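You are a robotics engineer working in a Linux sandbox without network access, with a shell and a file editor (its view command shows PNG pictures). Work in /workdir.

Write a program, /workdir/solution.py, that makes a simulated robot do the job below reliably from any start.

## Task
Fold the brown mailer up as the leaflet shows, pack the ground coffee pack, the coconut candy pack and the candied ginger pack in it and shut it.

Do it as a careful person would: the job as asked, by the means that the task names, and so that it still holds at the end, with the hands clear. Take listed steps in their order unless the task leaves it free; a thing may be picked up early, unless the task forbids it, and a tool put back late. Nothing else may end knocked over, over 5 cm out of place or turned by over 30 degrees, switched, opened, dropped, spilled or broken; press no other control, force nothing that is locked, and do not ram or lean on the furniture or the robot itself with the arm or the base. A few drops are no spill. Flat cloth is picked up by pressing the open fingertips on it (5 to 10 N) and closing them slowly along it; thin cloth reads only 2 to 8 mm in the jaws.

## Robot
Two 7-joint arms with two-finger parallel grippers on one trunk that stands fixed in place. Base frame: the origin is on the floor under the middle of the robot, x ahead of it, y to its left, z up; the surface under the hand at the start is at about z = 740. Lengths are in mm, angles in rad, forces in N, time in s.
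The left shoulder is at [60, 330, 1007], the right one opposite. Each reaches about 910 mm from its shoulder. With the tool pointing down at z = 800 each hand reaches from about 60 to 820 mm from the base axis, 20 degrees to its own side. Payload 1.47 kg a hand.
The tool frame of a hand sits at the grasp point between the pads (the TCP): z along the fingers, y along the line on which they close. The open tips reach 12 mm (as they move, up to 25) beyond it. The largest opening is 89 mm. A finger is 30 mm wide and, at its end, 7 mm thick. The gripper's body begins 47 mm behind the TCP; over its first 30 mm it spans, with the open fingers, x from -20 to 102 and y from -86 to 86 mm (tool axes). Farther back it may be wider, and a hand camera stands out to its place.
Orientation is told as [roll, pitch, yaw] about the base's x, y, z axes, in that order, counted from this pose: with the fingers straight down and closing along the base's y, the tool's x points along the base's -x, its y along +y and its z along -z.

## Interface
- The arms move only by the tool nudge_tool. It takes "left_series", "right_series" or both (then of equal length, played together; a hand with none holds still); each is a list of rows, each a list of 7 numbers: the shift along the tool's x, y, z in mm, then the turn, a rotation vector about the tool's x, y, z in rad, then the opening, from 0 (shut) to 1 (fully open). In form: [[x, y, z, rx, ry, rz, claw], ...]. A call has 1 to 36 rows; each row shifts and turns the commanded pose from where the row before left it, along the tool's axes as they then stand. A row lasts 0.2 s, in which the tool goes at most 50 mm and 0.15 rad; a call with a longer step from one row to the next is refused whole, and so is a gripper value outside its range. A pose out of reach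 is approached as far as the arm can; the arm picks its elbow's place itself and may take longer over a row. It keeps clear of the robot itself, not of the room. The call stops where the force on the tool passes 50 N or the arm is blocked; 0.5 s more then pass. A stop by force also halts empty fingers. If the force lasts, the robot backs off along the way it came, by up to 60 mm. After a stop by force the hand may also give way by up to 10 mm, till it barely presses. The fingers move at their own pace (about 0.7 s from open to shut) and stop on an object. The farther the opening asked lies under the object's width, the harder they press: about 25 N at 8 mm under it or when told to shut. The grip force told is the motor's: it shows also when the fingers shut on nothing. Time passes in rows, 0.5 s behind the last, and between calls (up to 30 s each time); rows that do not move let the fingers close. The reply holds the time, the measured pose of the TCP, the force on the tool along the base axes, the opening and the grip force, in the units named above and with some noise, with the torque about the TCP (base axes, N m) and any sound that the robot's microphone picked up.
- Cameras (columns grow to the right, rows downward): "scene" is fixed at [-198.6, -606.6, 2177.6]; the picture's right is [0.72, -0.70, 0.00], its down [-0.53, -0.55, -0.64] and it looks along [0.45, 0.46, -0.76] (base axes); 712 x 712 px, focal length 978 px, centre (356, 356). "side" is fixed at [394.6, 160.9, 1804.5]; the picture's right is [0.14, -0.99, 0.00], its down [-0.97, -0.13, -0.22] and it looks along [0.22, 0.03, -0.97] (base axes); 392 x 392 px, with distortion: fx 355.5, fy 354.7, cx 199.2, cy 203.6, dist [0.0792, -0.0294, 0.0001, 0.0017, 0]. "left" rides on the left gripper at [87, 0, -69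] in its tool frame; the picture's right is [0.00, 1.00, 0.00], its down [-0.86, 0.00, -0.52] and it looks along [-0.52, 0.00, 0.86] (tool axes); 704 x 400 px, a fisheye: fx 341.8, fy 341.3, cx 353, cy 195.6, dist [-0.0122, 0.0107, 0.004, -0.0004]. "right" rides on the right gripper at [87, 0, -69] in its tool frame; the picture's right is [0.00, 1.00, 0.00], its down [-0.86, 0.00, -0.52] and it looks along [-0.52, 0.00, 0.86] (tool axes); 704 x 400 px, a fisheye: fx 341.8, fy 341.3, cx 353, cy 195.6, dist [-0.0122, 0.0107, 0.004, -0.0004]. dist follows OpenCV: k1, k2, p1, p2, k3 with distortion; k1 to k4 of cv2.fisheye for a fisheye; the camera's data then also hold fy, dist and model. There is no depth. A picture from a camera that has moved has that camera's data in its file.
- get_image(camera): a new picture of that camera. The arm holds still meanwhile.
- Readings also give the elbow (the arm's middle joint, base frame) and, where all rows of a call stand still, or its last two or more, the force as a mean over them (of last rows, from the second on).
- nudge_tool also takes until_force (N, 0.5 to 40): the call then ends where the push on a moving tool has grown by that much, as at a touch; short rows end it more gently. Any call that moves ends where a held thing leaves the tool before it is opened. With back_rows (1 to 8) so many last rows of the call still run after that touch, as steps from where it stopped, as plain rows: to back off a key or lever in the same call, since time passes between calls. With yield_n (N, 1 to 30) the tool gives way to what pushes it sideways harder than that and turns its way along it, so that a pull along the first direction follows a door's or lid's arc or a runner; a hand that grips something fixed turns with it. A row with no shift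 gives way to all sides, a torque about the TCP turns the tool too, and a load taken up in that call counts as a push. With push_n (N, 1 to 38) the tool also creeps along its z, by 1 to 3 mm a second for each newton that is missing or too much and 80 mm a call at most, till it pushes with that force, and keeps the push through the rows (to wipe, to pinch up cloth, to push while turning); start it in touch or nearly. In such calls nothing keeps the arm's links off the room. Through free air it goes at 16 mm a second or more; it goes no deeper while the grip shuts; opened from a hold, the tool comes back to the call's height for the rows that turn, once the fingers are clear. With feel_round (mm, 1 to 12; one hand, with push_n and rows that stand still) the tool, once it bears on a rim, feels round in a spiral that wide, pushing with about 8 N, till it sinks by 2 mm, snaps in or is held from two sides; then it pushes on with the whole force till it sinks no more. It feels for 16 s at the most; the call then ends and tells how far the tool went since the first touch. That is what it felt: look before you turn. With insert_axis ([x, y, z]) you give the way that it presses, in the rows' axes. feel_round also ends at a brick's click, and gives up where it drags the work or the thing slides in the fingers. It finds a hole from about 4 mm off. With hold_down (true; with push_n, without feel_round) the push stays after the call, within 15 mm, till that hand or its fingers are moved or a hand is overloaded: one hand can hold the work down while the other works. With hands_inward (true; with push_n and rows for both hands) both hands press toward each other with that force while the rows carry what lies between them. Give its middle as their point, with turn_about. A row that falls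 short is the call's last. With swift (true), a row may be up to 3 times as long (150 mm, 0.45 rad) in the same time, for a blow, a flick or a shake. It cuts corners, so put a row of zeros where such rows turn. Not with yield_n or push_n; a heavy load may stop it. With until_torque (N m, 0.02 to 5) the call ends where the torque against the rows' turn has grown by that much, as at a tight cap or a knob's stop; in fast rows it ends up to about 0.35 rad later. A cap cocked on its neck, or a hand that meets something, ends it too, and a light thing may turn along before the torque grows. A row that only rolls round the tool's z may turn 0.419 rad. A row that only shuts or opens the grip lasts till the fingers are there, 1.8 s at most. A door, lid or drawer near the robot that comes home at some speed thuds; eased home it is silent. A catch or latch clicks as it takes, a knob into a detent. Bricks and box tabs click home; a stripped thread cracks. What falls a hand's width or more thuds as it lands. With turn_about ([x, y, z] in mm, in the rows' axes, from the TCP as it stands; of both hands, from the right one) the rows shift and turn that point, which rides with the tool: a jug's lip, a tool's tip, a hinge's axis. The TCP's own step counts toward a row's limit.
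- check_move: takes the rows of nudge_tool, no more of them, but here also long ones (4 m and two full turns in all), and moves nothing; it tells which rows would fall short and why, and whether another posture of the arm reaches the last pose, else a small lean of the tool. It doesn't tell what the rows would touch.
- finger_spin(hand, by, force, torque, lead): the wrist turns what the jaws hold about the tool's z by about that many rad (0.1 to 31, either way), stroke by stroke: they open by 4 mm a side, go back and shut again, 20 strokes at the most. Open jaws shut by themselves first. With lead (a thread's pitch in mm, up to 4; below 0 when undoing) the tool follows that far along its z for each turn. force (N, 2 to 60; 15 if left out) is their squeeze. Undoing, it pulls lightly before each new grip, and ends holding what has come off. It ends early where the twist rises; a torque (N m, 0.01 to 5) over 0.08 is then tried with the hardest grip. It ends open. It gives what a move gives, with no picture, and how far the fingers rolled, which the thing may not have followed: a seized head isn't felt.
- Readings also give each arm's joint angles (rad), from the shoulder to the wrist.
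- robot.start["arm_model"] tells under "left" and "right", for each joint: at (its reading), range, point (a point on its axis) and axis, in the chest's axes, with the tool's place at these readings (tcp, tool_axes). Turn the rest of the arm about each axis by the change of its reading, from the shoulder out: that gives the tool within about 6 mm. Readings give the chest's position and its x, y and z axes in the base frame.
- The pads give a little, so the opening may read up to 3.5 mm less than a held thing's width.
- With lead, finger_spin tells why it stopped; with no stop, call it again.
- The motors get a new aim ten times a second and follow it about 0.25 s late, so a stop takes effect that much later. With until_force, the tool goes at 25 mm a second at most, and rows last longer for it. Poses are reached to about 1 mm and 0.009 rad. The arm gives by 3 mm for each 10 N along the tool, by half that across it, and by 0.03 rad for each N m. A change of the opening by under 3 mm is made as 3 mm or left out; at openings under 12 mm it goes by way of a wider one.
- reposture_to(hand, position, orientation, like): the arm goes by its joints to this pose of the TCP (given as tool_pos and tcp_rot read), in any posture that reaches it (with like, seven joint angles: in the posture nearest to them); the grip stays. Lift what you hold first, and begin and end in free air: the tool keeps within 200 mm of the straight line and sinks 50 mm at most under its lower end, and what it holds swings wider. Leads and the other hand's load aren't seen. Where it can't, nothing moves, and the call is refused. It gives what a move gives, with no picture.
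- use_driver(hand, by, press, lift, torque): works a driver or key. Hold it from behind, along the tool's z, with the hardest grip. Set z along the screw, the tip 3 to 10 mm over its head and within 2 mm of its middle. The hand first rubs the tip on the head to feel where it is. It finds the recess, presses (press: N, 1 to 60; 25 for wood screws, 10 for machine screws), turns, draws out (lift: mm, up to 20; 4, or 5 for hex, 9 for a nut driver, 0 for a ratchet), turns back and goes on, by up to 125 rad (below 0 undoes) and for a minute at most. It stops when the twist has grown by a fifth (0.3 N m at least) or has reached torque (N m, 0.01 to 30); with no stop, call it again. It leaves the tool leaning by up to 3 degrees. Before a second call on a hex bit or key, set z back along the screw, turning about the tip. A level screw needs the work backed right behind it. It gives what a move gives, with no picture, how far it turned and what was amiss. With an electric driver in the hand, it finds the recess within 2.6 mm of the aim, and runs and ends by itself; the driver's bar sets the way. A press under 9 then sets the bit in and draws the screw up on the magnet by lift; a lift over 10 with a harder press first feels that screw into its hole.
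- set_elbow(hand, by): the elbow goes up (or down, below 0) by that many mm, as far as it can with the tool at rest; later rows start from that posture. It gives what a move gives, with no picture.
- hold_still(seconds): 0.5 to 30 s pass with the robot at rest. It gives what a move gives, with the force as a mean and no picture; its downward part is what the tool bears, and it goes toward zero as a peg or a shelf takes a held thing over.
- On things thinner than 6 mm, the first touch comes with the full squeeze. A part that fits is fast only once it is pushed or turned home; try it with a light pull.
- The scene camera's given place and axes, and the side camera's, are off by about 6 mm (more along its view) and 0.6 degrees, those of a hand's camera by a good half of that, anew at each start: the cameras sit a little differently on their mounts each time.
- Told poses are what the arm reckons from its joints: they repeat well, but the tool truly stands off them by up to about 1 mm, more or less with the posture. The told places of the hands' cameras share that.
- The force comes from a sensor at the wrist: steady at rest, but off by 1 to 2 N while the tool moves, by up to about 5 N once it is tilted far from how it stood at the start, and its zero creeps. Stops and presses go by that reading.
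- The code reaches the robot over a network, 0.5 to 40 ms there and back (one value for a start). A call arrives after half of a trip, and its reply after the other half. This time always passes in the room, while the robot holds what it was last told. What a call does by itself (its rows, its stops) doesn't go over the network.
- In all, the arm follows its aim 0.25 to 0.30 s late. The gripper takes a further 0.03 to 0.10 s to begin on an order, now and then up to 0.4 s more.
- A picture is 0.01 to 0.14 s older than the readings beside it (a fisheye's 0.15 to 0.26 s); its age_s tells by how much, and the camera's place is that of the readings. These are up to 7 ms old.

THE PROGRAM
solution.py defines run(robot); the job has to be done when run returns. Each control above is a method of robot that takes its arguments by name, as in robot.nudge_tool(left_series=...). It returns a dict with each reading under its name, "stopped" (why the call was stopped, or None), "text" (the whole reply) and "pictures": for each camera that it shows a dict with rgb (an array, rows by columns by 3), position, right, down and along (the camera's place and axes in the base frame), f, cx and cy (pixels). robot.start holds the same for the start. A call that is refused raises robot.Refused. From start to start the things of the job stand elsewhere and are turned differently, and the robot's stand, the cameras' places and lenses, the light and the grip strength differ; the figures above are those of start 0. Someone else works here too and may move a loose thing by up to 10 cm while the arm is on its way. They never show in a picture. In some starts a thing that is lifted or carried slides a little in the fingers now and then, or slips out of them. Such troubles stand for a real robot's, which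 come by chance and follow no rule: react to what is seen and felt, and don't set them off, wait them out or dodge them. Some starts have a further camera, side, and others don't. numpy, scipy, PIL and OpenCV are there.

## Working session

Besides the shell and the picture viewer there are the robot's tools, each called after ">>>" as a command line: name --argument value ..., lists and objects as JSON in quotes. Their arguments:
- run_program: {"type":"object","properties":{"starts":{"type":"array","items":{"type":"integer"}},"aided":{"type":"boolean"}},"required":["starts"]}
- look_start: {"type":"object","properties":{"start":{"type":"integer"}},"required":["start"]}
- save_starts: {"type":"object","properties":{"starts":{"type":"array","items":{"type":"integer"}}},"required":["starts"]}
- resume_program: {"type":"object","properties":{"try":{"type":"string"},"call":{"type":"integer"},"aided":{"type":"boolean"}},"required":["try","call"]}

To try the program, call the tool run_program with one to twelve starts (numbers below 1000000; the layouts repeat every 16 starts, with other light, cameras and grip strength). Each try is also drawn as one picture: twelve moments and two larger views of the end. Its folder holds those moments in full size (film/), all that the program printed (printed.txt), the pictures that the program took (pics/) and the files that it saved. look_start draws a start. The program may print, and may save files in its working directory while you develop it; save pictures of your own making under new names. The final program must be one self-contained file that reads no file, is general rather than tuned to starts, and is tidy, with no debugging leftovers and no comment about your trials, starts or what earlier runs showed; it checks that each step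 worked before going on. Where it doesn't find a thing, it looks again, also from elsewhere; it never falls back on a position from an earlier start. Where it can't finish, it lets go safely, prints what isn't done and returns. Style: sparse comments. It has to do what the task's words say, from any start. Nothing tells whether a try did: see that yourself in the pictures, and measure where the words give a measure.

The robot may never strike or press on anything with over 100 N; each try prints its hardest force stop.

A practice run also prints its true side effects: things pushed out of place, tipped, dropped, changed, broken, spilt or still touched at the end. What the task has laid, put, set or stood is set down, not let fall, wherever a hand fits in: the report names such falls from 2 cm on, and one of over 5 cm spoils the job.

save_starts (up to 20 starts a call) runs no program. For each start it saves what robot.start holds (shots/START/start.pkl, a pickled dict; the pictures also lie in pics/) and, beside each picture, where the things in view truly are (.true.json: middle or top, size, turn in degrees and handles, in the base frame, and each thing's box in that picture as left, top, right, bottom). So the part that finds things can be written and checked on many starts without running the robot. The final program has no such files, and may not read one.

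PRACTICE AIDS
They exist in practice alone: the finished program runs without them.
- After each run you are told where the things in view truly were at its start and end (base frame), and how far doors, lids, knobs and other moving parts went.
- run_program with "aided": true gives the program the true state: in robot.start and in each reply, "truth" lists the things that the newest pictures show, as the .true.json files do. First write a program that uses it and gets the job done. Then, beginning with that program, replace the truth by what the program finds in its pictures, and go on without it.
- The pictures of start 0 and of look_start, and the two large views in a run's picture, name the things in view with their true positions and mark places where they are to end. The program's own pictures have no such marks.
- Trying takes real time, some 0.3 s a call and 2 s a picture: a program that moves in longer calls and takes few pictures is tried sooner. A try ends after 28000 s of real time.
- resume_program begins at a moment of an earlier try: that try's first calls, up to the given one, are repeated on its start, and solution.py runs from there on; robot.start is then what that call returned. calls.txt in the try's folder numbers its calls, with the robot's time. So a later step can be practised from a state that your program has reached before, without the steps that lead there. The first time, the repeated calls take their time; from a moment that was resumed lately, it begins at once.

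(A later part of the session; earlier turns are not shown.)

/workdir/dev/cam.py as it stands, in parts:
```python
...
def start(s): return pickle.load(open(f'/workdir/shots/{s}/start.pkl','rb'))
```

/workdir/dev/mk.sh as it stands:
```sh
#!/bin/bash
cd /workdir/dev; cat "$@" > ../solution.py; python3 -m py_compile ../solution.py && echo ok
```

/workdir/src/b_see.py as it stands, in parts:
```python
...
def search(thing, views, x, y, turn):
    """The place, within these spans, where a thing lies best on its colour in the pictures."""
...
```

```bash
cd /workdir
cat > dev/sh.py <<'E'
import sys,re
f,a,b=sys.argv[1:4]; on=False
for l in open(f'/workdir/runs/{f}/log.txt'):
    if '=====' in l and on and re.search(b,l): break
    if '=====' in l and re.search(a,l): on=True
    if not on or 'hardest press' in l and 'click' not in l: continue
    if len(sys.argv)>4 and not re.search(sys.argv[4],l): continue
    l=re.sub(r' (l|r)(f|b)e=(8[89]|9[01])\b','',l.rstrip()); l=re.sub(r'share (\S+) \[.*?\] \S+',r's\1',l)
    l=re.sub(r'(-?\d+)\.\d*',lambda m:str(round(float(m.group(0)))) if not l[m.start()-1]=='s' else m.group(0),l); l=re.sub(r'\s+',' ',l).replace('[ ','[').replace(' ]',']').replace('-0 ','0 ')
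    print(l[:210])
E
python3 dev/sh.py 048_start8 "right side" "straight" | head -24; echo; python3 dev/sh.py 048_start9 "left side" "straight" | grep -v "look" | head -44
```

```text
[448] ===== fold the right side t=619 edge 431 clicks 1
[450] pinch:887 t=623 l:[-100 -16 34] F[0 1 1] w28
[462] look38 mailer x1 s0.86 f=90 b=88 lo=89 lt=90 li=90 ERR [0 0] 1 TRUE f=91 b=88 lw=7 lo=90 lt=94 li=86 tilt 0
[465] carry:899 t=636 l:[-80 20 33] F[-1 0 4] w10 | [457, 0, 742] -102 0 f=91 b=88 lw=7 lo=90 lt=94 li=86
[468] look39 mailer x1 s0.73 f=90 b=89 lw=3 lo=90 lt=90 li=90 ERR [1 0] 0 TRUE f=91 b=88 lw=7 lo=90 lt=94 li=86 tilt 0
[470] roll_side:984 t=641 l:[-101 -17 33] F[-1 -1 4] w10 r:[240 -35 -30] F[0 0 0] w0
[473] roll_side:985 t=649 l:[-101 -17 34] F[-2 1 4] w10 r:[110 -2 97] F[1 0 0] w0 | [457, 0, 742] -103 0 lw=7 lo=90 lt=94 li=86 ro=86 rt=6 ri=6
[477] roll_side:986 t=658 l:[-101 -17 33] F[-2 0 3] w10 r:[77 -3 57] F[0 0 2] w0 | [457, 0, 741] -103 0 lo=90 lt=94 li=86 ro=90 rt=89 ri=7
[480] roll_side:987 t=662 l:[-101 -17 33] F[-1 0 4] w10 r:[90 -2 64] F[-1 0 1] w60 | [457, 0, 742] -103 0 lo=90 lt=94 li=86 ro=83 rt=89 ri=8
[483] roll_side:989 t=665 l:[-100 -17 33] F[1 -1 4] w10 r:[91 -2 30] F[-2 1 1] w36 | [456, -1, 742] -103 0 lo=90 lt=95 li=86 ro=87 rt=88 ri=51
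[486] roll_side:990 t=667 l:[-102 -17 33] F[-3 0 5] w10 r:[93 -2 24] F[0 -1 13] w22 | [457, 1, 742] -102 0 lo=90 lt=94 li=86 ro=89 rt=98 ri=61
[489] roll_side:991 t=668 l:[-98 -18 33] F[2 0 3] w10 r:[97 -2 25] F[-4 1 4] w22 | [456, -3, 742] -102 0 lo=90 lt=95 li=86 ro=90 rt=90 ri=71
[492] roll_side:992 t=670 l:[-98 -18 33] F[2 1 2] w10 r:[99 -2 26] F[3 -1 20] w26 | [456, -2, 741] -102 0 lo=90 lt=95 li=86 rfe=96 rbe=95 ro=91 rt=87 ri=74
[499] press:496 t=679 l:[-101 -17 33] F[-1 0 2] w10 r:[99 0 64] F[0 0 0] w0
[508] look40 mailer x1 s0.73 f=90 b=90 lo=89 lt=90 li=90 ro=90 rt=90 ri=90 ERR [2 0] 1 TRUE f=91 b=89 lw=7 lo=90 lt=94 li=86 ro=90 rt=70 ri=108 tilt 0
[508] TROUBLE the right top stands at 70 degrees only ['roll_side:999', 'expect:766']
[511] truth [456 0] -103 f=91 b=89 lw=7 lo=90 lt=94 li=86 ro=90 rt=70 ri=108 [('cof', -420, -46, 11, 54), ('coc', 437, 145, 11, 88), ('gin', 437, 291, 11, 60)]
[523] look41 mailer x2 s0.85 f=90 b=89 lo=88 lt=90 li=90 ro=88 rt=90 ri=90 ERR [1 0] 0 TRUE lw=7 lo=90 lt=93 ro=90 rt=70 ri=107 tilt 0
[525] pinch:887 t=703 l:[-100 -14 34] F[0 1 1] w28
[530] look42 mailer x1 s0.73 f=90 b=90 lo=89 lt=90 li=90 ro=89 rt=90 ri=90 ERR [1 0] 1 TRUE f=90 b=89 lw=7 lo=90 lt=93 li=87 tilt 0
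[533] carry:899 t=708 l:[-102 -14 34] F[0 -1 6] w10 | [455, 0, 742] -103 0 f=90 b=89 lw=7 lo=90 lt=93 li=87
[536] look43 mailer x1 s0.73 f=90 b=90 lo=89 lt=90 li=90 ro=90 rt=90 ri=90 ERR [1 0] 1 TRUE f=90 b=89 lw=7 lo=90 lt=93 li=87 tilt 0 USED TRUTH
[538] roll_side:984 t=713 l:[-100 -14 34] F[-1 -1 5] w10 r:[239 -35 -30] F[-1 0 0] w0
[541] roll_side:985 t=721 l:[-101 -14 34] F[0 1 4] w10 r:[110 -2 96] F[0 0 0] w0 | [455, 0, 742] -103 0 lw=7 lo=90 lt=93 li=87 ro=52 rt=53 ri=62

[594] ===== fold the left side t=840 edge 379 clicks 0
[596] pinch:887 t=844 r:[100 4 25] F[0 0 0] w40
[613] carry:899 t=859 r:[85 -19 14] F[2 4 14] w3 | [407, 20, 741] -79 0 f=93 b=83
[618] roll_side:984 t=865 l:[-239 -36 -30] F[-2 0 0] w0 r:[97 2 14] F[2 3 13] w3
[621] roll_side:985 t=872 l:[-110 -3 97] F[-2 1 0] w0 r:[97 2 13] F[2 2 14] w3 | [405, 20, 741] -79 0 lo=88 lt=6 li=6
[625] roll_side:986 t=881 l:[-76 -3 60] F[-7 -1 12] w0 r:[97 2 13] F[2 2 13] w3 | [405, 20, 741] -78 0 lo=90 lt=70 li=24
[628] roll_side:987 t=885 l:[-89 -3 63] F[-1 0 1] w60 r:[97 2 13] F[2 2 13] w3 | [404, 20, 741] -78 0 lo=84 lt=78 li=19
[631] roll_side:989 t=888 l:[-91 -3 31] F[-4 1 4] w38 r:[97 2 13] F[2 2 14] w3 | [404, 20, 741] -78 0 lo=86 lt=73 li=65
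[634] roll_side:990 t=890 l:[-97 -3 18] F[-4 2 4] w18 r:[98 2 14] F[3 0 14] w3 | [405, 19, 741] -78 0 lo=90 lt=75 li=93
[637] roll_side:991 t=892 l:[-101 -3 22] F[-6 1 3] w10 r:[98 2 14] F[4 2 12] w3 | [404, 19, 744] -78 1 lo=90 lt=68 li=112 rbe=92
[640] roll_side:992 t=893 l:[-104 -3 17] F[-8 0 8] w17 r:[98 1 13] F[3 1 13] w3 | [405, 19, 741] -79 0 lo=90 lt=70 li=110
[648] press:496 t=903 l:[-98 0 64] F[-2 1 0] w0 r:[98 1 13] F[3 1 14] w3
[650] note: ['heard: click']
[668] truth [405 20] -78 f=91 b=88 lo=90 lt=90 li=89 rbe=87 [('cof', -262, 201, 11, -87), ('coc', 438, -48, 11, -71), ('gin', 407, 169, 11, 22)]
[668] ===== fold the right side t=918 edge 379 clicks 1
[670] pinch:887 t=923 l:[-99 -16 33] F[-2 1 0] w28
[689] carry:899 t=939 l:[-76 19 33] F[-6 -3 16] w10 | [405, 0, 742] -102 0 f=91 b=88 lo=90 lt=90 li=90
[694] stop: stopped in row 4 (left hand): the force on the tool changed by as much as was asked; the c
[694] roll_side:984 t=945 l:[-98 -15 33] F[-2 0 1] w10 r:[240 -36 -20] F[0 1 0] w0
[694] TROUBLE something is in the way ['roll_side:984', 'feel:476']
[697] truth [406 -1] -102 f=91 b=88 lo=90 lt=91 li=90 rbe=87 [('cof', -341, 74, 11, -64), ('coc', 400, 125, 11, -48), ('gin', 285, 312, 11, 45)]
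[711] pinch:887 t=965 l:[-100 -14 34] F[-2 0 0] w28
[721] carry:899 t=971 l:[-96 -14 34] F[-3 0 4] w10 | [405, -1, 742] -102 0 f=91 b=89 lo=90 lt=90 li=91
[726] stop: stopped in row 2 (left hand): the force on the tool changed by as much as was asked; the c
[726] roll_side:984 t=976 l:[-98 -14 34] F[-2 0 2] w10 r:[240 -35 -6] F[0 0 0] w0
[726] TROUBLE something is in the way ['roll_side:984', 'feel:476']
[729] truth [405 -1] -102 f=90 b=89 lo=90 lt=90 li=91 rbe=87 [('cof', -342, 73, 11, -63), ('coc', 399, 128, 11, -47), ('gin', 283, 314, 11, 46)]
[743] pinch:887 t=994 l:[-100 -15 35] F[-2 0 0] w28
[753] carry:899 t=1001 l:[-98 -15 34] F[-4 0 7] w10 | [405, -1, 742] -102 0 f=90 b=89 lo=90 lt=88 li=92
[758] roll_side:984 t=1006 l:[-98 -15 34] F[-4 -2 9] w10 r:[239 -36 -30] F[0 0 0] w0
[761] roll_side:985 t=1014 l:[-98 -14 34] F[-3 -2 7] w10 r:[110 -4 96] F[1 0 0] w0 | [404, -1, 742] -102 0 lo=90 lt=89 li=92 ro=88 rt=6 ri=6
[765] roll_side:986 t=1023 l:[-98 -15 34] F[-5 -1 10] w10 r:[76 -4 57] F[0 0 2] w0 | [404, -1, 741] -102 0 lo=90 lt=89 li=92 ro=90 rt=90 ri=7
[768] roll_side:987 t=1027 l:[-98 -15 34] F[-3 -2 8] w10 r:[89 -3 63] F[0 0 1] w60 | [404, -1, 742] -102 0 lo=90 lt=89 li=92 ro=81 rt=91 ri=8
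[771] roll_side:989 t=1030 l:[-98 -16 34] F[-1 0 5] w10 r:[90 -4 30] F[-1 0 1] w38 | [403, -1, 742] -102 0 lo=90 lt=89 li=92 ro=88 rt=93 ri=43
[774] roll_side:990 t=1032 l:[-100 -16 34] F[-4 0 5] w10 r:[94 -2 23] F[4 -2 17] w22 | [403, 1, 741] -102 0 lo=90 lt=89 li=92 ro=90 rt=97 ri=61
[777] roll_side:991 t=1033 l:[-98 -16 33] F[-2 -1 7] w10 r:[96 -3 24] F[-2 0 5] w23 | [403, -1, 742] -102 0 lo=90 lt=89 li=92 rfe=93 rbe=93 ro=91 rt=92 ri=67
[780] roll_side:992 t=1035 l:[-98 -16 33] F[-1 1 2] w10 r:[98 -2 24] F[5 -3 27] w27 | [403, -1, 741] -102 0 lo=90 lt=89 li=92 rfe=96 rbe=95 ro=91 rt=90 ri=70
[785] press:496 t=1042 l:[-98 -16 33] F[-3 0 4] w10 r:[98 0 64] F[0 0 0] w0
[786] note: ['heard: click']
[804] truth [402 0] -102 f=90 b=89 lo=90 lt=88 li=91 ro=90 rt=94 ri=85 [('cof', -342, 75, 11, -63), ('coc', 399, 133, 11, -47), ('gin', 282, 319, 11, 46)]
```

```bash
cd /workdir; grep -c "heard: click" runs/048_start{0,6,8,9}/log.txt; python3 dev/sh.py 048_start6 "straight" "zzz" "TRUE" | sed 's/.*TRUE//' | grep -o "lt=[0-9]*" | tr '\n' ' '; echo;  python3 dev/sh.py 048_start0 "right side" "straight" "roll_side|click" | tail -5;  python3 dev/sh.py 048_start9 "tuck" "zzz" | sed 's/ l[oti]=[0-9]*//g; s/ r[oti]=[0-9]*//g' | cut -c1-170 | grep -v "look" | head -30; for s in 0 6 8 9; do grep -h "mailer.*ERR" runs/048_start$s/log.txt | sed -n '/f=/p' | sed 's/.*x\([12]\) share \(\S*\) .*ERR \[\(.*\)\] \(\S*\) TRUE.*/\1 \2 \3 \4/' | awk '{e=sqrt($3*$3+$4*$4); n++; s+=e; if(e>m)m=e; a=$5<0?-$5:$5; if(a>ma)ma=a; if(!ms||$2<ms)ms=$2} END{print n,"mean",s/n,"max",m,"yaw",ma,"minshare",ms}'; done
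```

```text
runs/048_start0/log.txt:2
runs/048_start6/log.txt:2
runs/048_start8/log.txt:1
runs/048_start9/log.txt:2
lt=79 lt=79 lt=78 lt=78 lt=78 lt=78 lt=78 lt=78 lt=78 lt=78 lt=77 lt=77 lt=76 lt=76 lt=75 lt=75 
[392] roll_side:989 t=577 l:[-98 -15 32] F[2 -1 3] w10 r:[90 -3 30] F[-1 0 1] w37 | [453, -1, 742] -102 0 lo=90 lt=90 li=91 ro=88 rt=92 ri=45
[395] roll_side:990 t=579 l:[-101 -15 32] F[-3 -2 5] w10 r:[93 -3 23] F[-2 -1 9] w22 | [454, 1, 742] -102 0 lo=90 lt=90 li=91 ro=89 rt=98 ri=60
[398] roll_side:991 t=581 l:[-98 -15 32] F[3 -1 2] w10 r:[97 -3 25] F[-4 0 4] w22 | [453, -2, 742] -102 1 lo=90 lt=90 li=91 ro=90 rt=88 ri=73
[401] roll_side:992 t=583 l:[-98 -15 32] F[2 -1 2] w10 r:[99 -2 25] F[1 -1 18] w26 | [453, -2, 741] -102 0 lo=90 lt=90 li=91 rfe=96 rbe=95 ro=91 rt=85 ri=77
[408] note: ['heard: click']
[957] ===== crease the tuck flap t=1250 edge 379 clicks 2
[959] pinch:887 t=1254 l:[-100 -15 34] F[-1 1 0] w28
[969] stop: stopped in row 5 (left hand): the force on the tool changed by as much as was asked; the c
[969] crease_tuck:1022 t=1273 l:[-99 -14 33] F[-2 1 0] w10 r:[30 52 197] F[0 0 -1] w40
[969] TROUBLE something is in the way ['crease_tuck:1022', 'feel:476']
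[972] truth [452 7] -90 f=90 b=89 lw=99 rw=102 [('cof', -57, 4, 14, 0), ('coc', 56, 4, 14, 0), ('gin', 1, 5, 14, -1)]
[987] pinch:887 t=1295 l:[-100 -15 33] F[-2 1 0] w28
[995] crease_tuck:1022 t=1313 l:[-98 -14 33] F[-2 -1 3] w10 r:[30 52 178] F[0 0 -1] w40
[1000] crease_tuck:1024 t=1328 l:[-99 -13 33] F[-2 3 3] w10 r:[29 54 149] F[-1 -3 2] w3 | [455, 9, 742] -90 0 f=90 l=-8 t=109 lw=99 rw=102
[1003] crease_tuck:1025 t=1330 l:[-98 -14 33] F[0 2 2] w10 r:[30 32 163] F[-1 0 4] w3 | [453, 8, 742] -90 0 f=90 b=89 t=68 lw=99 rw=102
[1007] crease_tuck:1027 t=1334 l:[-98 -14 33] F[-1 1 2] w10 r:[30 -12 180] F[0 1 0] w30 | [453, 8, 742] -90 0 f=90 b=89 t=64 lw=99 rw=102
[1012] note: ['right hand out of reach, approached as far as the arm can: row 25 (row 25: joint 6, 7 at its end (1 is at the shoulder); short by 1 mm and 0 rad']
[1015] ===== shut the lid t=1347 edge 379 clicks 2
[1017] press:496 t=1352 l:[-97 -9 65] F[-1 0 0] w0
[1023] note: ['right hand out of reach, approached as far as the arm can: row 1 (row 1: joint 6, 7 at its end (1 is at the shoulder); short by 1 mm and 0 rad)']
[1030] shut:1042 t=1369 l:[-94 -10 60] F[0 3 17] w0 r:[20 -49 108] F[0 1 2] w76 | [452, 9, 741] -90 0 f=90 l=48 t=64 lw=99 rw=102
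[1033] shut:1043 t=1371 l:[-94 -10 60] F[-1 1 18] w0 r:[20 -35 106] F[-1 0 1] w46 | [452, 9, 741] -90 0 f=90 l=48 t=67 lw=99 rw=102
[1036] shut:1045 t=1372 l:[-94 -10 60] F[-1 1 18] w0 r:[20 -29 98] F[-1 -2 2] w46 | [452, 9, 741] -90 0 f=90 l=49 t=86 lw=99 rw=102
[1039] shut:1045 t=1374 l:[-94 -10 60] F[-1 1 18] w0 r:[20 -23 93] F[0 -2 2] w46 | [452, 9, 741] -90 0 f=90 l=50 t=99 lw=99 rw=102
[1042] shut:1045 t=1375 l:[-94 -10 60] F[-1 1 18] w0 r:[20 -19 90] F[2 -3 3] w46 | [452, 9, 741] -90 0 f=90 l=50 t=107 lw=99 rw=102
[1045] shut:1045 t=1376 l:[-94 -10 60] F[-1 1 18] w0 r:[20 -16 87] F[2 -3 3] w46 | [452, 9, 741] -90 0 f=90 l=52 t=113 lw=99 rw=102
[1048] shut:1045 t=1378 l:[-94 -10 60] F[-1 1 18] w0 r:[20 -18 77] F[0 -3 3] w46 | [452, 9, 741] -90 0 f=90 l=58 t=115 lw=99 rw=102
[1051] shut:1045 t=1380 l:[-94 -10 60] F[-1 1 18] w0 r:[20 -20 69] F[-1 -1 3] w51 | [452, 9, 741] -90 0 f=90 l=63 t=113 lw=99 rw=102
[1052] stop: stopped in row 5 (right hand): the held thing left the tool; the commanded pose is now the
[1055] shut:1047 t=1382 l:[-94 -10 60] F[-2 -1 12] w0 r:[20 -33 67] F[1 2 3] w49 | [451, 9, 741] -91 0 f=89 l=72 t=102 lw=99 rw=102
[1061] shut:1050 t=1388 r:[19 -36 53] F[0 0 4] w49 | [450, 9, 741] -91 0 f=89 b=91 l=91 t=88 rw=102
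[1064] shut:1051 t=1390 r:[20 -35 66] F[0 0 0] w48 | [450, 9, 741] -91 0 f=89 b=91 l=91 t=88 rw=102
[1066] note: ['right hand out of reach, approached as far as the arm can: row 25 (row 25: joint 6, 7 at its end (1 is at the shoulder); short by 2 mm and 0 rad']
[1072] truth [450 9] -91 f=89 b=91 l=91 t=88 lw=99 rw=102 [('cof', -57, 4, 13, 0), ('coc', 56, 5, 13, 0), ('gin', 1, 6, 13, 0)]
31 mean 1.1902 max 2.60768 yaw 0.5 minshare 0.80
32 mean 1.62617 max 2.45153 yaw 0.6 minshare 0.74
27 mean 1.18368 max 2.59615 yaw 0.9 minshare 0.68
39 mean 2.00427 max 3.10161 yaw 0.9 minshare 0.69
```

```bash
cd /workdir; python3 dev/sh.py 048_start2 "coconut pack aside" "bring" | cut -c1-200; echo; python3 dev/sh.py 048_start5 "ginger pack aside" "bring"| cut -c1-200; for s in 0 1 2 3 5 6 8 9; do grep -h "pack x1" runs/048_start$s/log.txt | sed 's/.*look[0-9]* \(...\).*share \(\S*\) .*ERR \[ *\(.*\)\] \(\S*\) TRUE.*/\1:\2(\3)/' | tr -s ' ' | tr '\n' ' ' | cut -c1-420; echo; done
```

```text
[31] ===== set the coconut pack aside t=38 edge 431 clicks 0
[35] look8 coconut pack x1 s1.00 ERR [3 -3] 0 TRUE tilt 0
[37] take:789 t=46 r:[377 -14 16] F[0 0 0] w88
[40] look9 coconut pack x1 s0.81 ERR [9 -4] 0 TRUE tilt 0
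[46] look10 coconut pack x1 s1.00 ERR [4 -3] -1 TRUE tilt 0
[50] look11 coconut pack x1 s1.00 ERR [2 -3] 0 TRUE tilt 0
[52] take:789 t=58 r:[410 62 16] F[0 0 0] w88
[55] look12 coconut pack x1 s0.53 ERR [4 -3] 0 TRUE tilt 0
[58] stop: stopped in row 13 (right hand): the held thing left the tool; the commanded pose is now th
[60] stop: stopped in row 3 (right hand): the force on the tool changed by as much as was asked; the
[60] set_down:803 t=69 r:[510 -210 24] F[0 -1 3] w68
[68] note: ['right hand out of reach, approached as far as the arm can: row 6 (row 6: joint 7 at its end (1 is at the shoulder); short by 4 mm and 0 rad)']
[71] look13 coconut pack x4 s1.00 ERR [2 -4] 1 TRUE tilt 0
[71] TROUBLE the coconut pack slipped ['park:825']
[74] truth [614 119] -80 [('cof', -333, -52, 11, -33), ('coc', 505, -196, 11, 74), ('gin', 465, -48, 11, 54)]
[81] note: ["right hand out of reach, approached as far as the arm can: row 2 (row 2: the arm would meet the robot's body; short by 18 mm and 0 rad)"]
[83] note: ['right hand out of reach, approached as far as the arm can: row 1 (row 1: joint 7 at its end (1 is at the shoulder); short by 24 mm and 0 rad)']
[86] look14 mailer x2 s0.99 ERR [2 0] 0 TRUE tilt 0
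[86] ===== set the ginger pack aside t=90 edge 431 clicks 0

[46] ===== set the ginger pack aside t=62 edge 429 clicks 0
[50] look10 ginger pack x1 s0.47 ERR [-4 -1] 0 TRUE tilt 0
[52] take:789 t=71 r:[-26 -194 15] F[0 0 0] w74
[55] look11 ginger pack x1 s0.31 ERR [7 5] 0 TRUE tilt 0
[61] look12 ginger pack x1 s0.66 ERR [-3 2] 0 TRUE tilt 0
[65] look13 ginger pack x1 s1.00 ERR [-2 0] -1 TRUE tilt 0
[67] take:789 t=88 l:[27 -197 16] F[0 0 0] w74
[70] look14 ginger pack x1 s0.90 ERR [-2 1] 0 TRUE tilt 0
[74] stop: stopped in row 7 (left hand): the force on the tool changed by as much as was asked; the c
[74] set_down:803 t=99 l:[64 330 12] F[0 0 0] w44
coc:0.81(-0.4 1.8) coc:0.93(-0.6 0.4) gin:0.91(-0. 0.3) gin:0.36(-0.8 -0.9) cof:1.00(-0.3 -0.2) cof:1.00(-1.1 2.1) coc:1.00(0.4 0.6) coc:0.81(1.2 -0.5) gin:0.75(-0.1 -0.5) gin:0.72(-0.8 1.1) 

coc:0.62(1.2 -0.5) coc:0.69(0.9 -2.4) gin:0.84(-0.6 -0.3) gin:0.86(1.2 -1. ) gin:0.93(1. -0.5) gin:0.87(-0.3 -0.5) [54] look12 ginger pack x1 share 0.50 NONE TRUE tilt 0 USED TRUTH 

cof:0.73(-0.6 -0.2) cof:0.71(-0. 3.3) coc:1.00(2.9 -2.9) coc:0.81(8.6 -4.5) coc:1.00(3.9 -3.3) coc:1.00(2.5 -2.6) coc:0.53(4.1 -2.7) 

cof:1.00(2.1 1.9) [23] look7 coffee pack x1 share 0.61 NONE TRUE tilt 0 USED TRUTH coc:0.72(0.9 -1. ) coc:0.69(2.5 -1.2) gin:1.00(0.9 -2.2) gin:1.00(0.3 -3.7) gin:1.00(-0.5 -3.5) 

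cof:0.92(-0.8 0.8) cof:0.92(0.8 0.8) coc:0.69(-0.8 -4.1) coc:0.50(1.5 -5.1) gin:0.47(-3.5 -1.1) gin:0.31(7.4 5.2) gin:0.66(-3. 2.) gin:1.00(-2.2 0.4) gin:0.90(-2.1 0.6) 

coc:0.97(0.5 -0.7) coc:0.67(-0.5 -0.2) [34] look8 ginger pack x1 share 0.63 NONE TRUE tilt 0 USED TRUTH gin:0.76(0.4 -0.6) cof:1.00(1.3 -0.6) cof:0.95(0.3 0.5) coc:1.00(1.1 0.2) coc:0.97(1.5 0.1) [1238] look90 ginger pack x1 share 0.59 NONE TRUE tilt 0 USED TRUTH gin:0.77(1.3 0. ) 

cof:1.00(-2.1 0.7) cof:0.96(-2.1 1.8) coc:0.89(-0.3 -1.3) coc:0.76(-1.1 -2.2) 

coc:0.72(1.3 -0.5) coc:0.72(2.2 -1.1) cof:1.00(2.2 -1. ) cof:0.69(1.4 -0.7) coc:0.81(0.1 -0.1) coc:0.91(1. -0.3) gin:0.84(0.9 0.3) [883] look71 ginger pack x1 share 0.64 NONE TRUE tilt 0 USED TRUTH 
```

```bash
cd /workdir; wc -l src/*; cat src/mk.sh; cat src/a_geo.py; cat src/c_arms.py
```

```text
  166 src/a_geo.py
  164 src/b_see.py
  193 src/c_arms.py
  164 src/d_poses.py
  404 src/e_job.py
    6 src/mk.sh
  147 src/z_dev.py
 1244 total
#!/bin/bash
# mk.sh 'USE_TRUTH=3; CHATTY=2'
cd /workdir/src; cat a_geo.py b_see.py c_arms.py d_poses.py e_job.py z_dev.py > ../solution.py
sed -i 's/^    locate.share = share/    SHARE[0] = share/; s/locate\.share/SHARE[0]/' ../solution.py
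echo "SHARE = [0]; USE_TRUTH = 0; CHATTY = 1; SAVE = True; RESUME = None; UNTIL = None; RETRY = True; $1" >> ../solution.py
python3 -m py_compile ../solution.py && echo ok
"""Folds the mailer, packs the three packs into it and shuts it. Lengths are in mm, angles in degrees."""
import itertools
import re
from contextlib import suppress

import cv2
import numpy as np
from scipy import ndimage
from scipy.spatial.transform import Rotation

X, Y, Z = np.eye(3)
DOWN = np.diag([-1.0, 1.0, -1.0])
SIDE = {'left': -1, 'right': 1}
OTHER = {'left': 'right', 'right': 'left'}
TABLE = 740.0
JAWS = 88.9
PACKS = ('coffee pack', 'coconut pack', 'ginger pack')


class Trouble(Exception):
    pass


def vec(*a):
    return np.array(a, float)


def unit(v):
    return v / np.linalg.norm(v)


def sin(angle):
    return np.sin(np.radians(angle))


def cos(angle):
    return np.cos(np.radians(angle))


def wrap(angle):
    return (angle + 180) % 360 - 180


def rot(axis, angle):
    return Rotation.from_rotvec(axis * np.radians(angle)).as_matrix()


def frame(z, x):
    z = unit(z)
    x = unit(x - z * (x @ z))
    return np.column_stack([x, np.cross(z, x), z])


def reach(gap):
    """How far the fingertips stand out beyond the TCP at this opening."""
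    return np.sqrt(55 ** 2 - (gap / 2 - 9) ** 2) - 29.95


# ---------------------------------------------------------------- shapes

class Panel:
    """A convex slab, hinged on its parent: its half-spaces, points along its rims and points on its face."""

    def __init__(self, outline, parent=None, hinge=Z, axis=X, thick=3):
        self.parent, self.hinge, self.axis = parent, hinge, axis
        corners = np.array([(*c, 0) for c in outline], float)
        normals, offsets, rim, runs = [Z, -Z], [thick, 0], [], []
        for a, b in zip(corners, np.roll(corners, -1, 0)):
            out = unit(np.cross(b - a, Z))
            normals.append(out * np.sign(out @ (a - corners.mean(0))))
            offsets.append(normals[-1] @ a)
            n = max(1, int(np.linalg.norm(b - a) / 7))
            rim += [a + (b - a) * (k + 0.5) / n + z * Z for k in range(n) for z in (0, thick)]
            runs += [unit(b - a)] * 2 * n
        self.normals, self.offsets, self.rim, self.runs = map(np.array, (normals, offsets, rim, runs))
        grid = np.mgrid[-207:208:18, -100:250:20, thick:thick + 1].reshape(3, -1).T * vec(1, 1, 1)
        self.face = grid[np.all(grid @ self.normals[2:].T < self.offsets[2:] - 1, 1)]


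def mirrored(half):
    return half + [(-u, v) for u, v in half[::-1]]


def blank():
    """The mailer's panels, in its own axes: x along the box, y towards the lid, z up from the table."""
    panels = {
        'base': Panel(mirrored([(103, -52), (103, 52)])),
        'front': Panel(mirrored([(100, -105), (100, -52)]), 'base', vec(0, -52, 1.5), -X),
        'back': Panel(mirrored([(100, 52), (100, 105)]), 'base', vec(0, 52, 1.5)),
        'lid': Panel(mirrored([(92, 105), (92, 204)]), 'back', vec(0, 105, 1.5)),
        'tuck': Panel(mirrored([(89, 204), (89, 234), (82, 246), (68, 252)]), 'lid', vec(0, 204, 1.5)),
    }
    ear = [(100, 54), (145, 54), (148, 57), (148, 88), (124, 101), (100, 103)]
    wing = [(92, 107), (104, 111), (117, 121), (128, 134), (137.5, 152), (137.5, 183), (92, 199)]
    for side, s in SIDE.items():
        for name, parent, outline in (
                ('front ear', 'front', [(u, -v) for u, v in ear]),
                ('back ear', 'back', ear),
                ('wing', 'lid', wing),
                ('outer', 'base', [(103, -53), (156, -53), (156, 53), (103, 53)]),
                ('top', side + ' outer', [(156, -50), (163, -49), (163, 49), (156, 50)]),
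                ('inner', side + ' top', [(163, -48.5), (215, -46), (215, 46), (163, 48.5)])):
            panels[f'{side} {name}'] = Panel([(s * u, v) for u, v in outline], parent,
                                             vec(s * outline[0][0], 0, 1.5), -s * Y)
    return panels


MAILER = blank()
PACK = {'body': Panel(mirrored([(22, -35), (22, 35)]), thick=22)}


class Thing:
    """Where the mailer or a pack lies and how it is folded, and hand poses told in its axes."""

    def __init__(self, name, x, y, yaw, angles=()):
        self.name, self.origin, self.yaw, self.axes = name, vec(x, y, TABLE), yaw, rot(Z, yaw)
        self.shape = PACK if name in PACKS else MAILER
        self.angles = dict.fromkeys(self.shape, 0.0) | dict(angles)

    def moved(self, x, y, yaw):
        return Thing(self.name, self.origin[0] + x, self.origin[1] + y, self.yaw + yaw, self.angles)

    def folded(self, angles):
        return Thing(self.name, *self.origin[:2], self.yaw, self.angles | angles)

    def panels(self):
        """Each panel with its turn and shift."""
        placed = {None: (None, self.axes, self.origin)}
        for name, panel in self.shape.items():
            _, R, t = placed[panel.parent]
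            turn = rot(panel.axis, self.angles[name])
            placed[name] = panel, R @ turn, t + R @ (panel.hinge - turn @ panel.hinge)
        return [placed[name] for name in self.shape]

    def rims(self):
        parts = [(panel.rim @ R.T + t, panel.runs @ R.T) for panel, R, t in self.panels()]
        return [np.vstack(part) for part in zip(*parts)]

    def faces(self):
        return np.vstack([panel.face @ R.T + t for panel, R, t in self.panels()])

    def covers(self, eye, points):
        """Which of the rays from the eye through these points meet it."""
        met = np.zeros(len(points), bool)
        for panel, R, t in self.panels():
            rate = panel.normals @ R.T @ (points - eye).T + 1e-9
            far = (panel.offsets - panel.normals @ R.T @ (eye - t))[:, None] / rate
            met |= np.where(rate < 0, far, 0).max(0) < np.where(rate > 0, far, np.inf).min(0)
        return met

    def at(self, point):
        return self.origin + self.axes @ point

    def off(self, other):
        """Roughly how far its points lie from those of the other."""
        size = 35 if self.shape is PACK else 100
        return np.linalg.norm(self.origin - other.origin) + size * abs(np.radians(wrap(self.yaw - other.yaw)))

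    def tips(self, point, R, gap=0):
        """The pose with the middle between the fingertips at this point."""
        return self.at(point - R[:, 2] * reach(gap)), self.axes @ R, gap

    def touch(self, point, normal, R):
        """The pose with the shut fingers' end against the face that has this outward normal."""
        n = R.T @ normal
        return self.tips(point + normal * (15 * abs(n[0]) + 6 * abs(n[1])), R)


# ---------------------------------------------------------------- moving

STAY = None, None, None


def swing_and_yaw(hand, R):
    """Splits an orientation into a tilt and a yaw, counted the way that this wrist turns far."""
    axis = np.cross(-Z, R[:, 2])
    size = np.linalg.norm(axis)
    swing = axis / max(size, 1e-9) * np.arctan2(size, -R[2, 2])
    M = Rotation.from_rotvec(-swing).as_matrix() @ R @ DOWN
    return swing, (45 - SIDE[hand] * np.degrees(np.arctan2(M[1, 0], M[0, 0]))) % 360 - 45


def yawed(hand, yaw):
    return rot(Z, -SIDE[hand] * yaw) @ DOWN


def blend(hand, Ra, Rb, t):
    (sa, ya), (sb, yb) = swing_and_yaw(hand, Ra), swing_and_yaw(hand, Rb)
    return Rotation.from_rotvec(sa + (sb - sa) * t).as_matrix() @ yawed(hand, ya + (yb - ya) * t)


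def shoulder(hand):
    return vec(60, -330 * SIDE[hand], 1007)


def stretch(hand, pose):
    """Distance from the shoulder to the wrist; the arm gives out at about 640."""
    fingers = pose[1][:, 2]
    wrist = pose[0] - 247 * fingers - shoulder(hand)
    along = wrist @ fingers
    return np.hypot(np.linalg.norm(wrist - along * fingers) - 76, along)


def shifted(pose, by):
    return pose[0] + by, *pose[1:]


def raised(pose, by):
    return shifted(pose, by * Z)


def backed(pose, by):
    return shifted(pose, -by * pose[1][:, 2])


def along_with(pose, thing, goal):
    """The pose as it goes along when the thing is moved to the goal."""
    turn = goal.axes @ thing.axes.T
    return goal.origin + turn @ (pose[0] - thing.origin), turn @ pose[1], pose[2]


class Arms:
    """Moves the hands through poses: place, axes and opening, in the base frame."""

    def __init__(self, robot):
        self.robot, self.last, self.clicks, self.holding = robot, {}, 0, set()
        self.note(robot.start)
        self.aim = {hand: (*self.pose(hand), min(self.gap(hand), JAWS)) for hand in SIDE}

    def note(self, reply):
        self.last = {**self.last, **reply}
        self.clicks += 'click' in reply.get('text', '').partition('heard:')[2].partition('\n')[0]
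        return reply

    def pose(self, hand):
        return vec(*self.last[hand + '_tool_pos']), Rotation.from_euler('xyz', self.last[hand + '_tcp_rot']).as_matrix() @ DOWN

    def gap(self, hand):
        return self.last[hand + '_gripper_width']

    def grips(self, hand):
        """Whether something keeps the jaws from shutting as far as they were told."""
        return self.gap(hand) > self.aim[hand][2] + 1.2

    def force(self, hand):
        return vec(*self.last[hand + '_wrist_force'])

    def picture(self, camera):
        return self.note(self.robot.get_image(camera=camera))['pictures'][camera]

    def _steps(self, ways, step, turn):
        """Cuts the hands' ways into equally many short steps."""
        poses = {hand: [self.aim[hand]] for hand in ways}
        for i in range(max(map(len, ways.values()))):
            legs, n = {}, 1
            for hand, way in ways.items():
                a = poses[hand][-1]
                b = [old if new is None else new for old, new in zip(a, way[min(i, len(way) - 1)])]
                turns = [blend(hand, a[1], b[1], t) for t in np.linspace(0, 1, 5)]
                angle = 4 * max(Rotation.from_matrix(p.T @ q).magnitude() for p, q in zip(turns, turns[1:]))
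                n = max(n, np.linalg.norm(b[0] - a[0]) / step, angle / turn)
                legs[hand] = a, b
            n = int(np.ceil(n - 1e-6))
            for hand, (a, b) in legs.items():
                poses[hand] += [(a[0] + (b[0] - a[0]) * k / n, blend(hand, a[1], b[1], k / n), b[2]) for k in range(1, n + 1)]
        return {hand: way[1:] for hand, way in poses.items()}

    def _rows(self, hand, poses):
        return [[*map(float, a[1].T @ (b[0] - a[0])), *map(float, Rotation.from_matrix(a[1].T @ b[1]).as_rotvec()),
                 float(np.clip(b[2] / JAWS, 0, 1))] for a, b in zip([self.aim[hand]] + poses, poses)]

    def move(self, ways, step=40, turn=0.13, wait=0, **options):
        """Runs each hand through its poses, in which None keeps a part, and then waits that many seconds.
        Returns whether the touch that was asked for ended it."""
        ways = {hand: [STAY] for hand in self.holding} | ways
        poses = {hand: way + way[-1:] * round(5 * wait) for hand, way in self._steps(ways, step, turn).items()}
        done, total, again = 0, max(map(len, poses.values())), 4
        while done < total:
            series = {hand + '_series': self._rows(hand, way[done:done + 36]) for hand, way in poses.items()}
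            try:
                reply = self.note(self.robot.nudge_tool(**series, **options))
            except self.robot.Refused as refusal:
                raise Trouble(refusal)
            why = reply['stopped'] or next((line for line in reply['text'].split('\n') if 'out of reach' in line), None)
            if not why:
                done = min(done + 36, total)
                self.aim.update({hand: way[done - 1] for hand, way in poses.items()})
                continue
            found = re.search(r'row (\d+)', why)
            row = min(done + int(found.group(1)) - 1, total - 1) if found else done
            for hand, way in poses.items():
                force = self.force(hand)
                give = force * vec(0.15, 0.15, 0.3) * (np.linalg.norm(force) > 2)
                self.aim[hand] = shifted((*self.pose(hand), way[row][2]), -give)
            if 'as was asked' in why:
                return True
            if 'held thing' not in why or not again:
                raise Trouble(why)
            done, again = max(row - 1, 0), again - 1
        for hand in poses.keys() - self.holding:
            if np.linalg.norm(self.force(hand)) < 1:
                (p, R, gap), (seen, axes) = self.aim[hand], self.pose(hand)
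                self.aim[hand] = p + 0.6 * (seen - p), blend(hand, R, axes, 0.5), gap
        return False

    def go(self, hand, *poses, **how):
        return self.move({hand: list(poses)}, **how)

    def feel(self, hand, *poses):
        """Goes slowly, and no farther if it meets something."""
        if self.go(hand, *poses, step=10, until_force=7):
            raise Trouble('something is in the way')

    def jaws(self, hand, gap):
        self.go(hand, (None, None, gap), wait=0.6)

    def bear(self, hand, push, most=30, zero=0):
        """Sinks the hand, by that many mm at most, till it pushes straight down with this force."""
        self.holding.add(hand)
        start = self.aim[hand][0]
        outward = unit((start - shoulder(hand)) * vec(1, 1, 0))
        for _ in range(12):
            p, force = self.aim[hand][0], self.force(hand) - zero
            down = min(0.3 * (push - force[2]), 5, most - start[2] + p[2])
            if abs(down) < 0.04 * push:
                break
            self.go(hand, (p - down * (Z + 0.28 * outward) + 0.1 * force * vec(1, 1, 0), None, None), step=2.5, wait=0.2)
        return self.force(hand)[2] > 0.7 * push

    def press(self, hand, pose, push):
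        """Sets the fingertips down at this pose and presses straight down."""
        self.feel(hand, raised(pose, 4))
        zero = self.force(hand)
        self.go(hand, pose)
        if not self.bear(hand, push, 0.3 * push + 8, zero):
            raise Trouble('nothing bears under the fingers')

    def lift(self, hand, by=40):
        """Ends a press and raises the hand."""
        p = self.pose(hand)[0]
        self.go(hand, (p + Z, None, None), step=4)
        self.holding.discard(hand)
        self.go(hand, (p + by * Z, None, None))

    def release(self, hand, gap=30, by=60):
        """Ends a grip and draws the hand back."""
        self.go(hand, (*self.pose(hand), None), step=3)
        self.jaws(hand, gap)
        self.holding.discard(hand)
        self.go(hand, backed(self.aim[hand], by), step=20)

    def back_off(self):
        """Lets go and draws the hands up, first the one that was working."""
        for hand in sorted(SIDE, key=self.holding.__contains__):
            with suppress(Trouble):
                self.release(hand, min(self.gap(hand) + 22, JAWS) if self.grips(hand) else None)
            self.holding.discard(hand)
            with suppress(Trouble):
                self.go(hand, raised(self.aim[hand], max(0, 980 - self.aim[hand][0][2])), step=20)
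```

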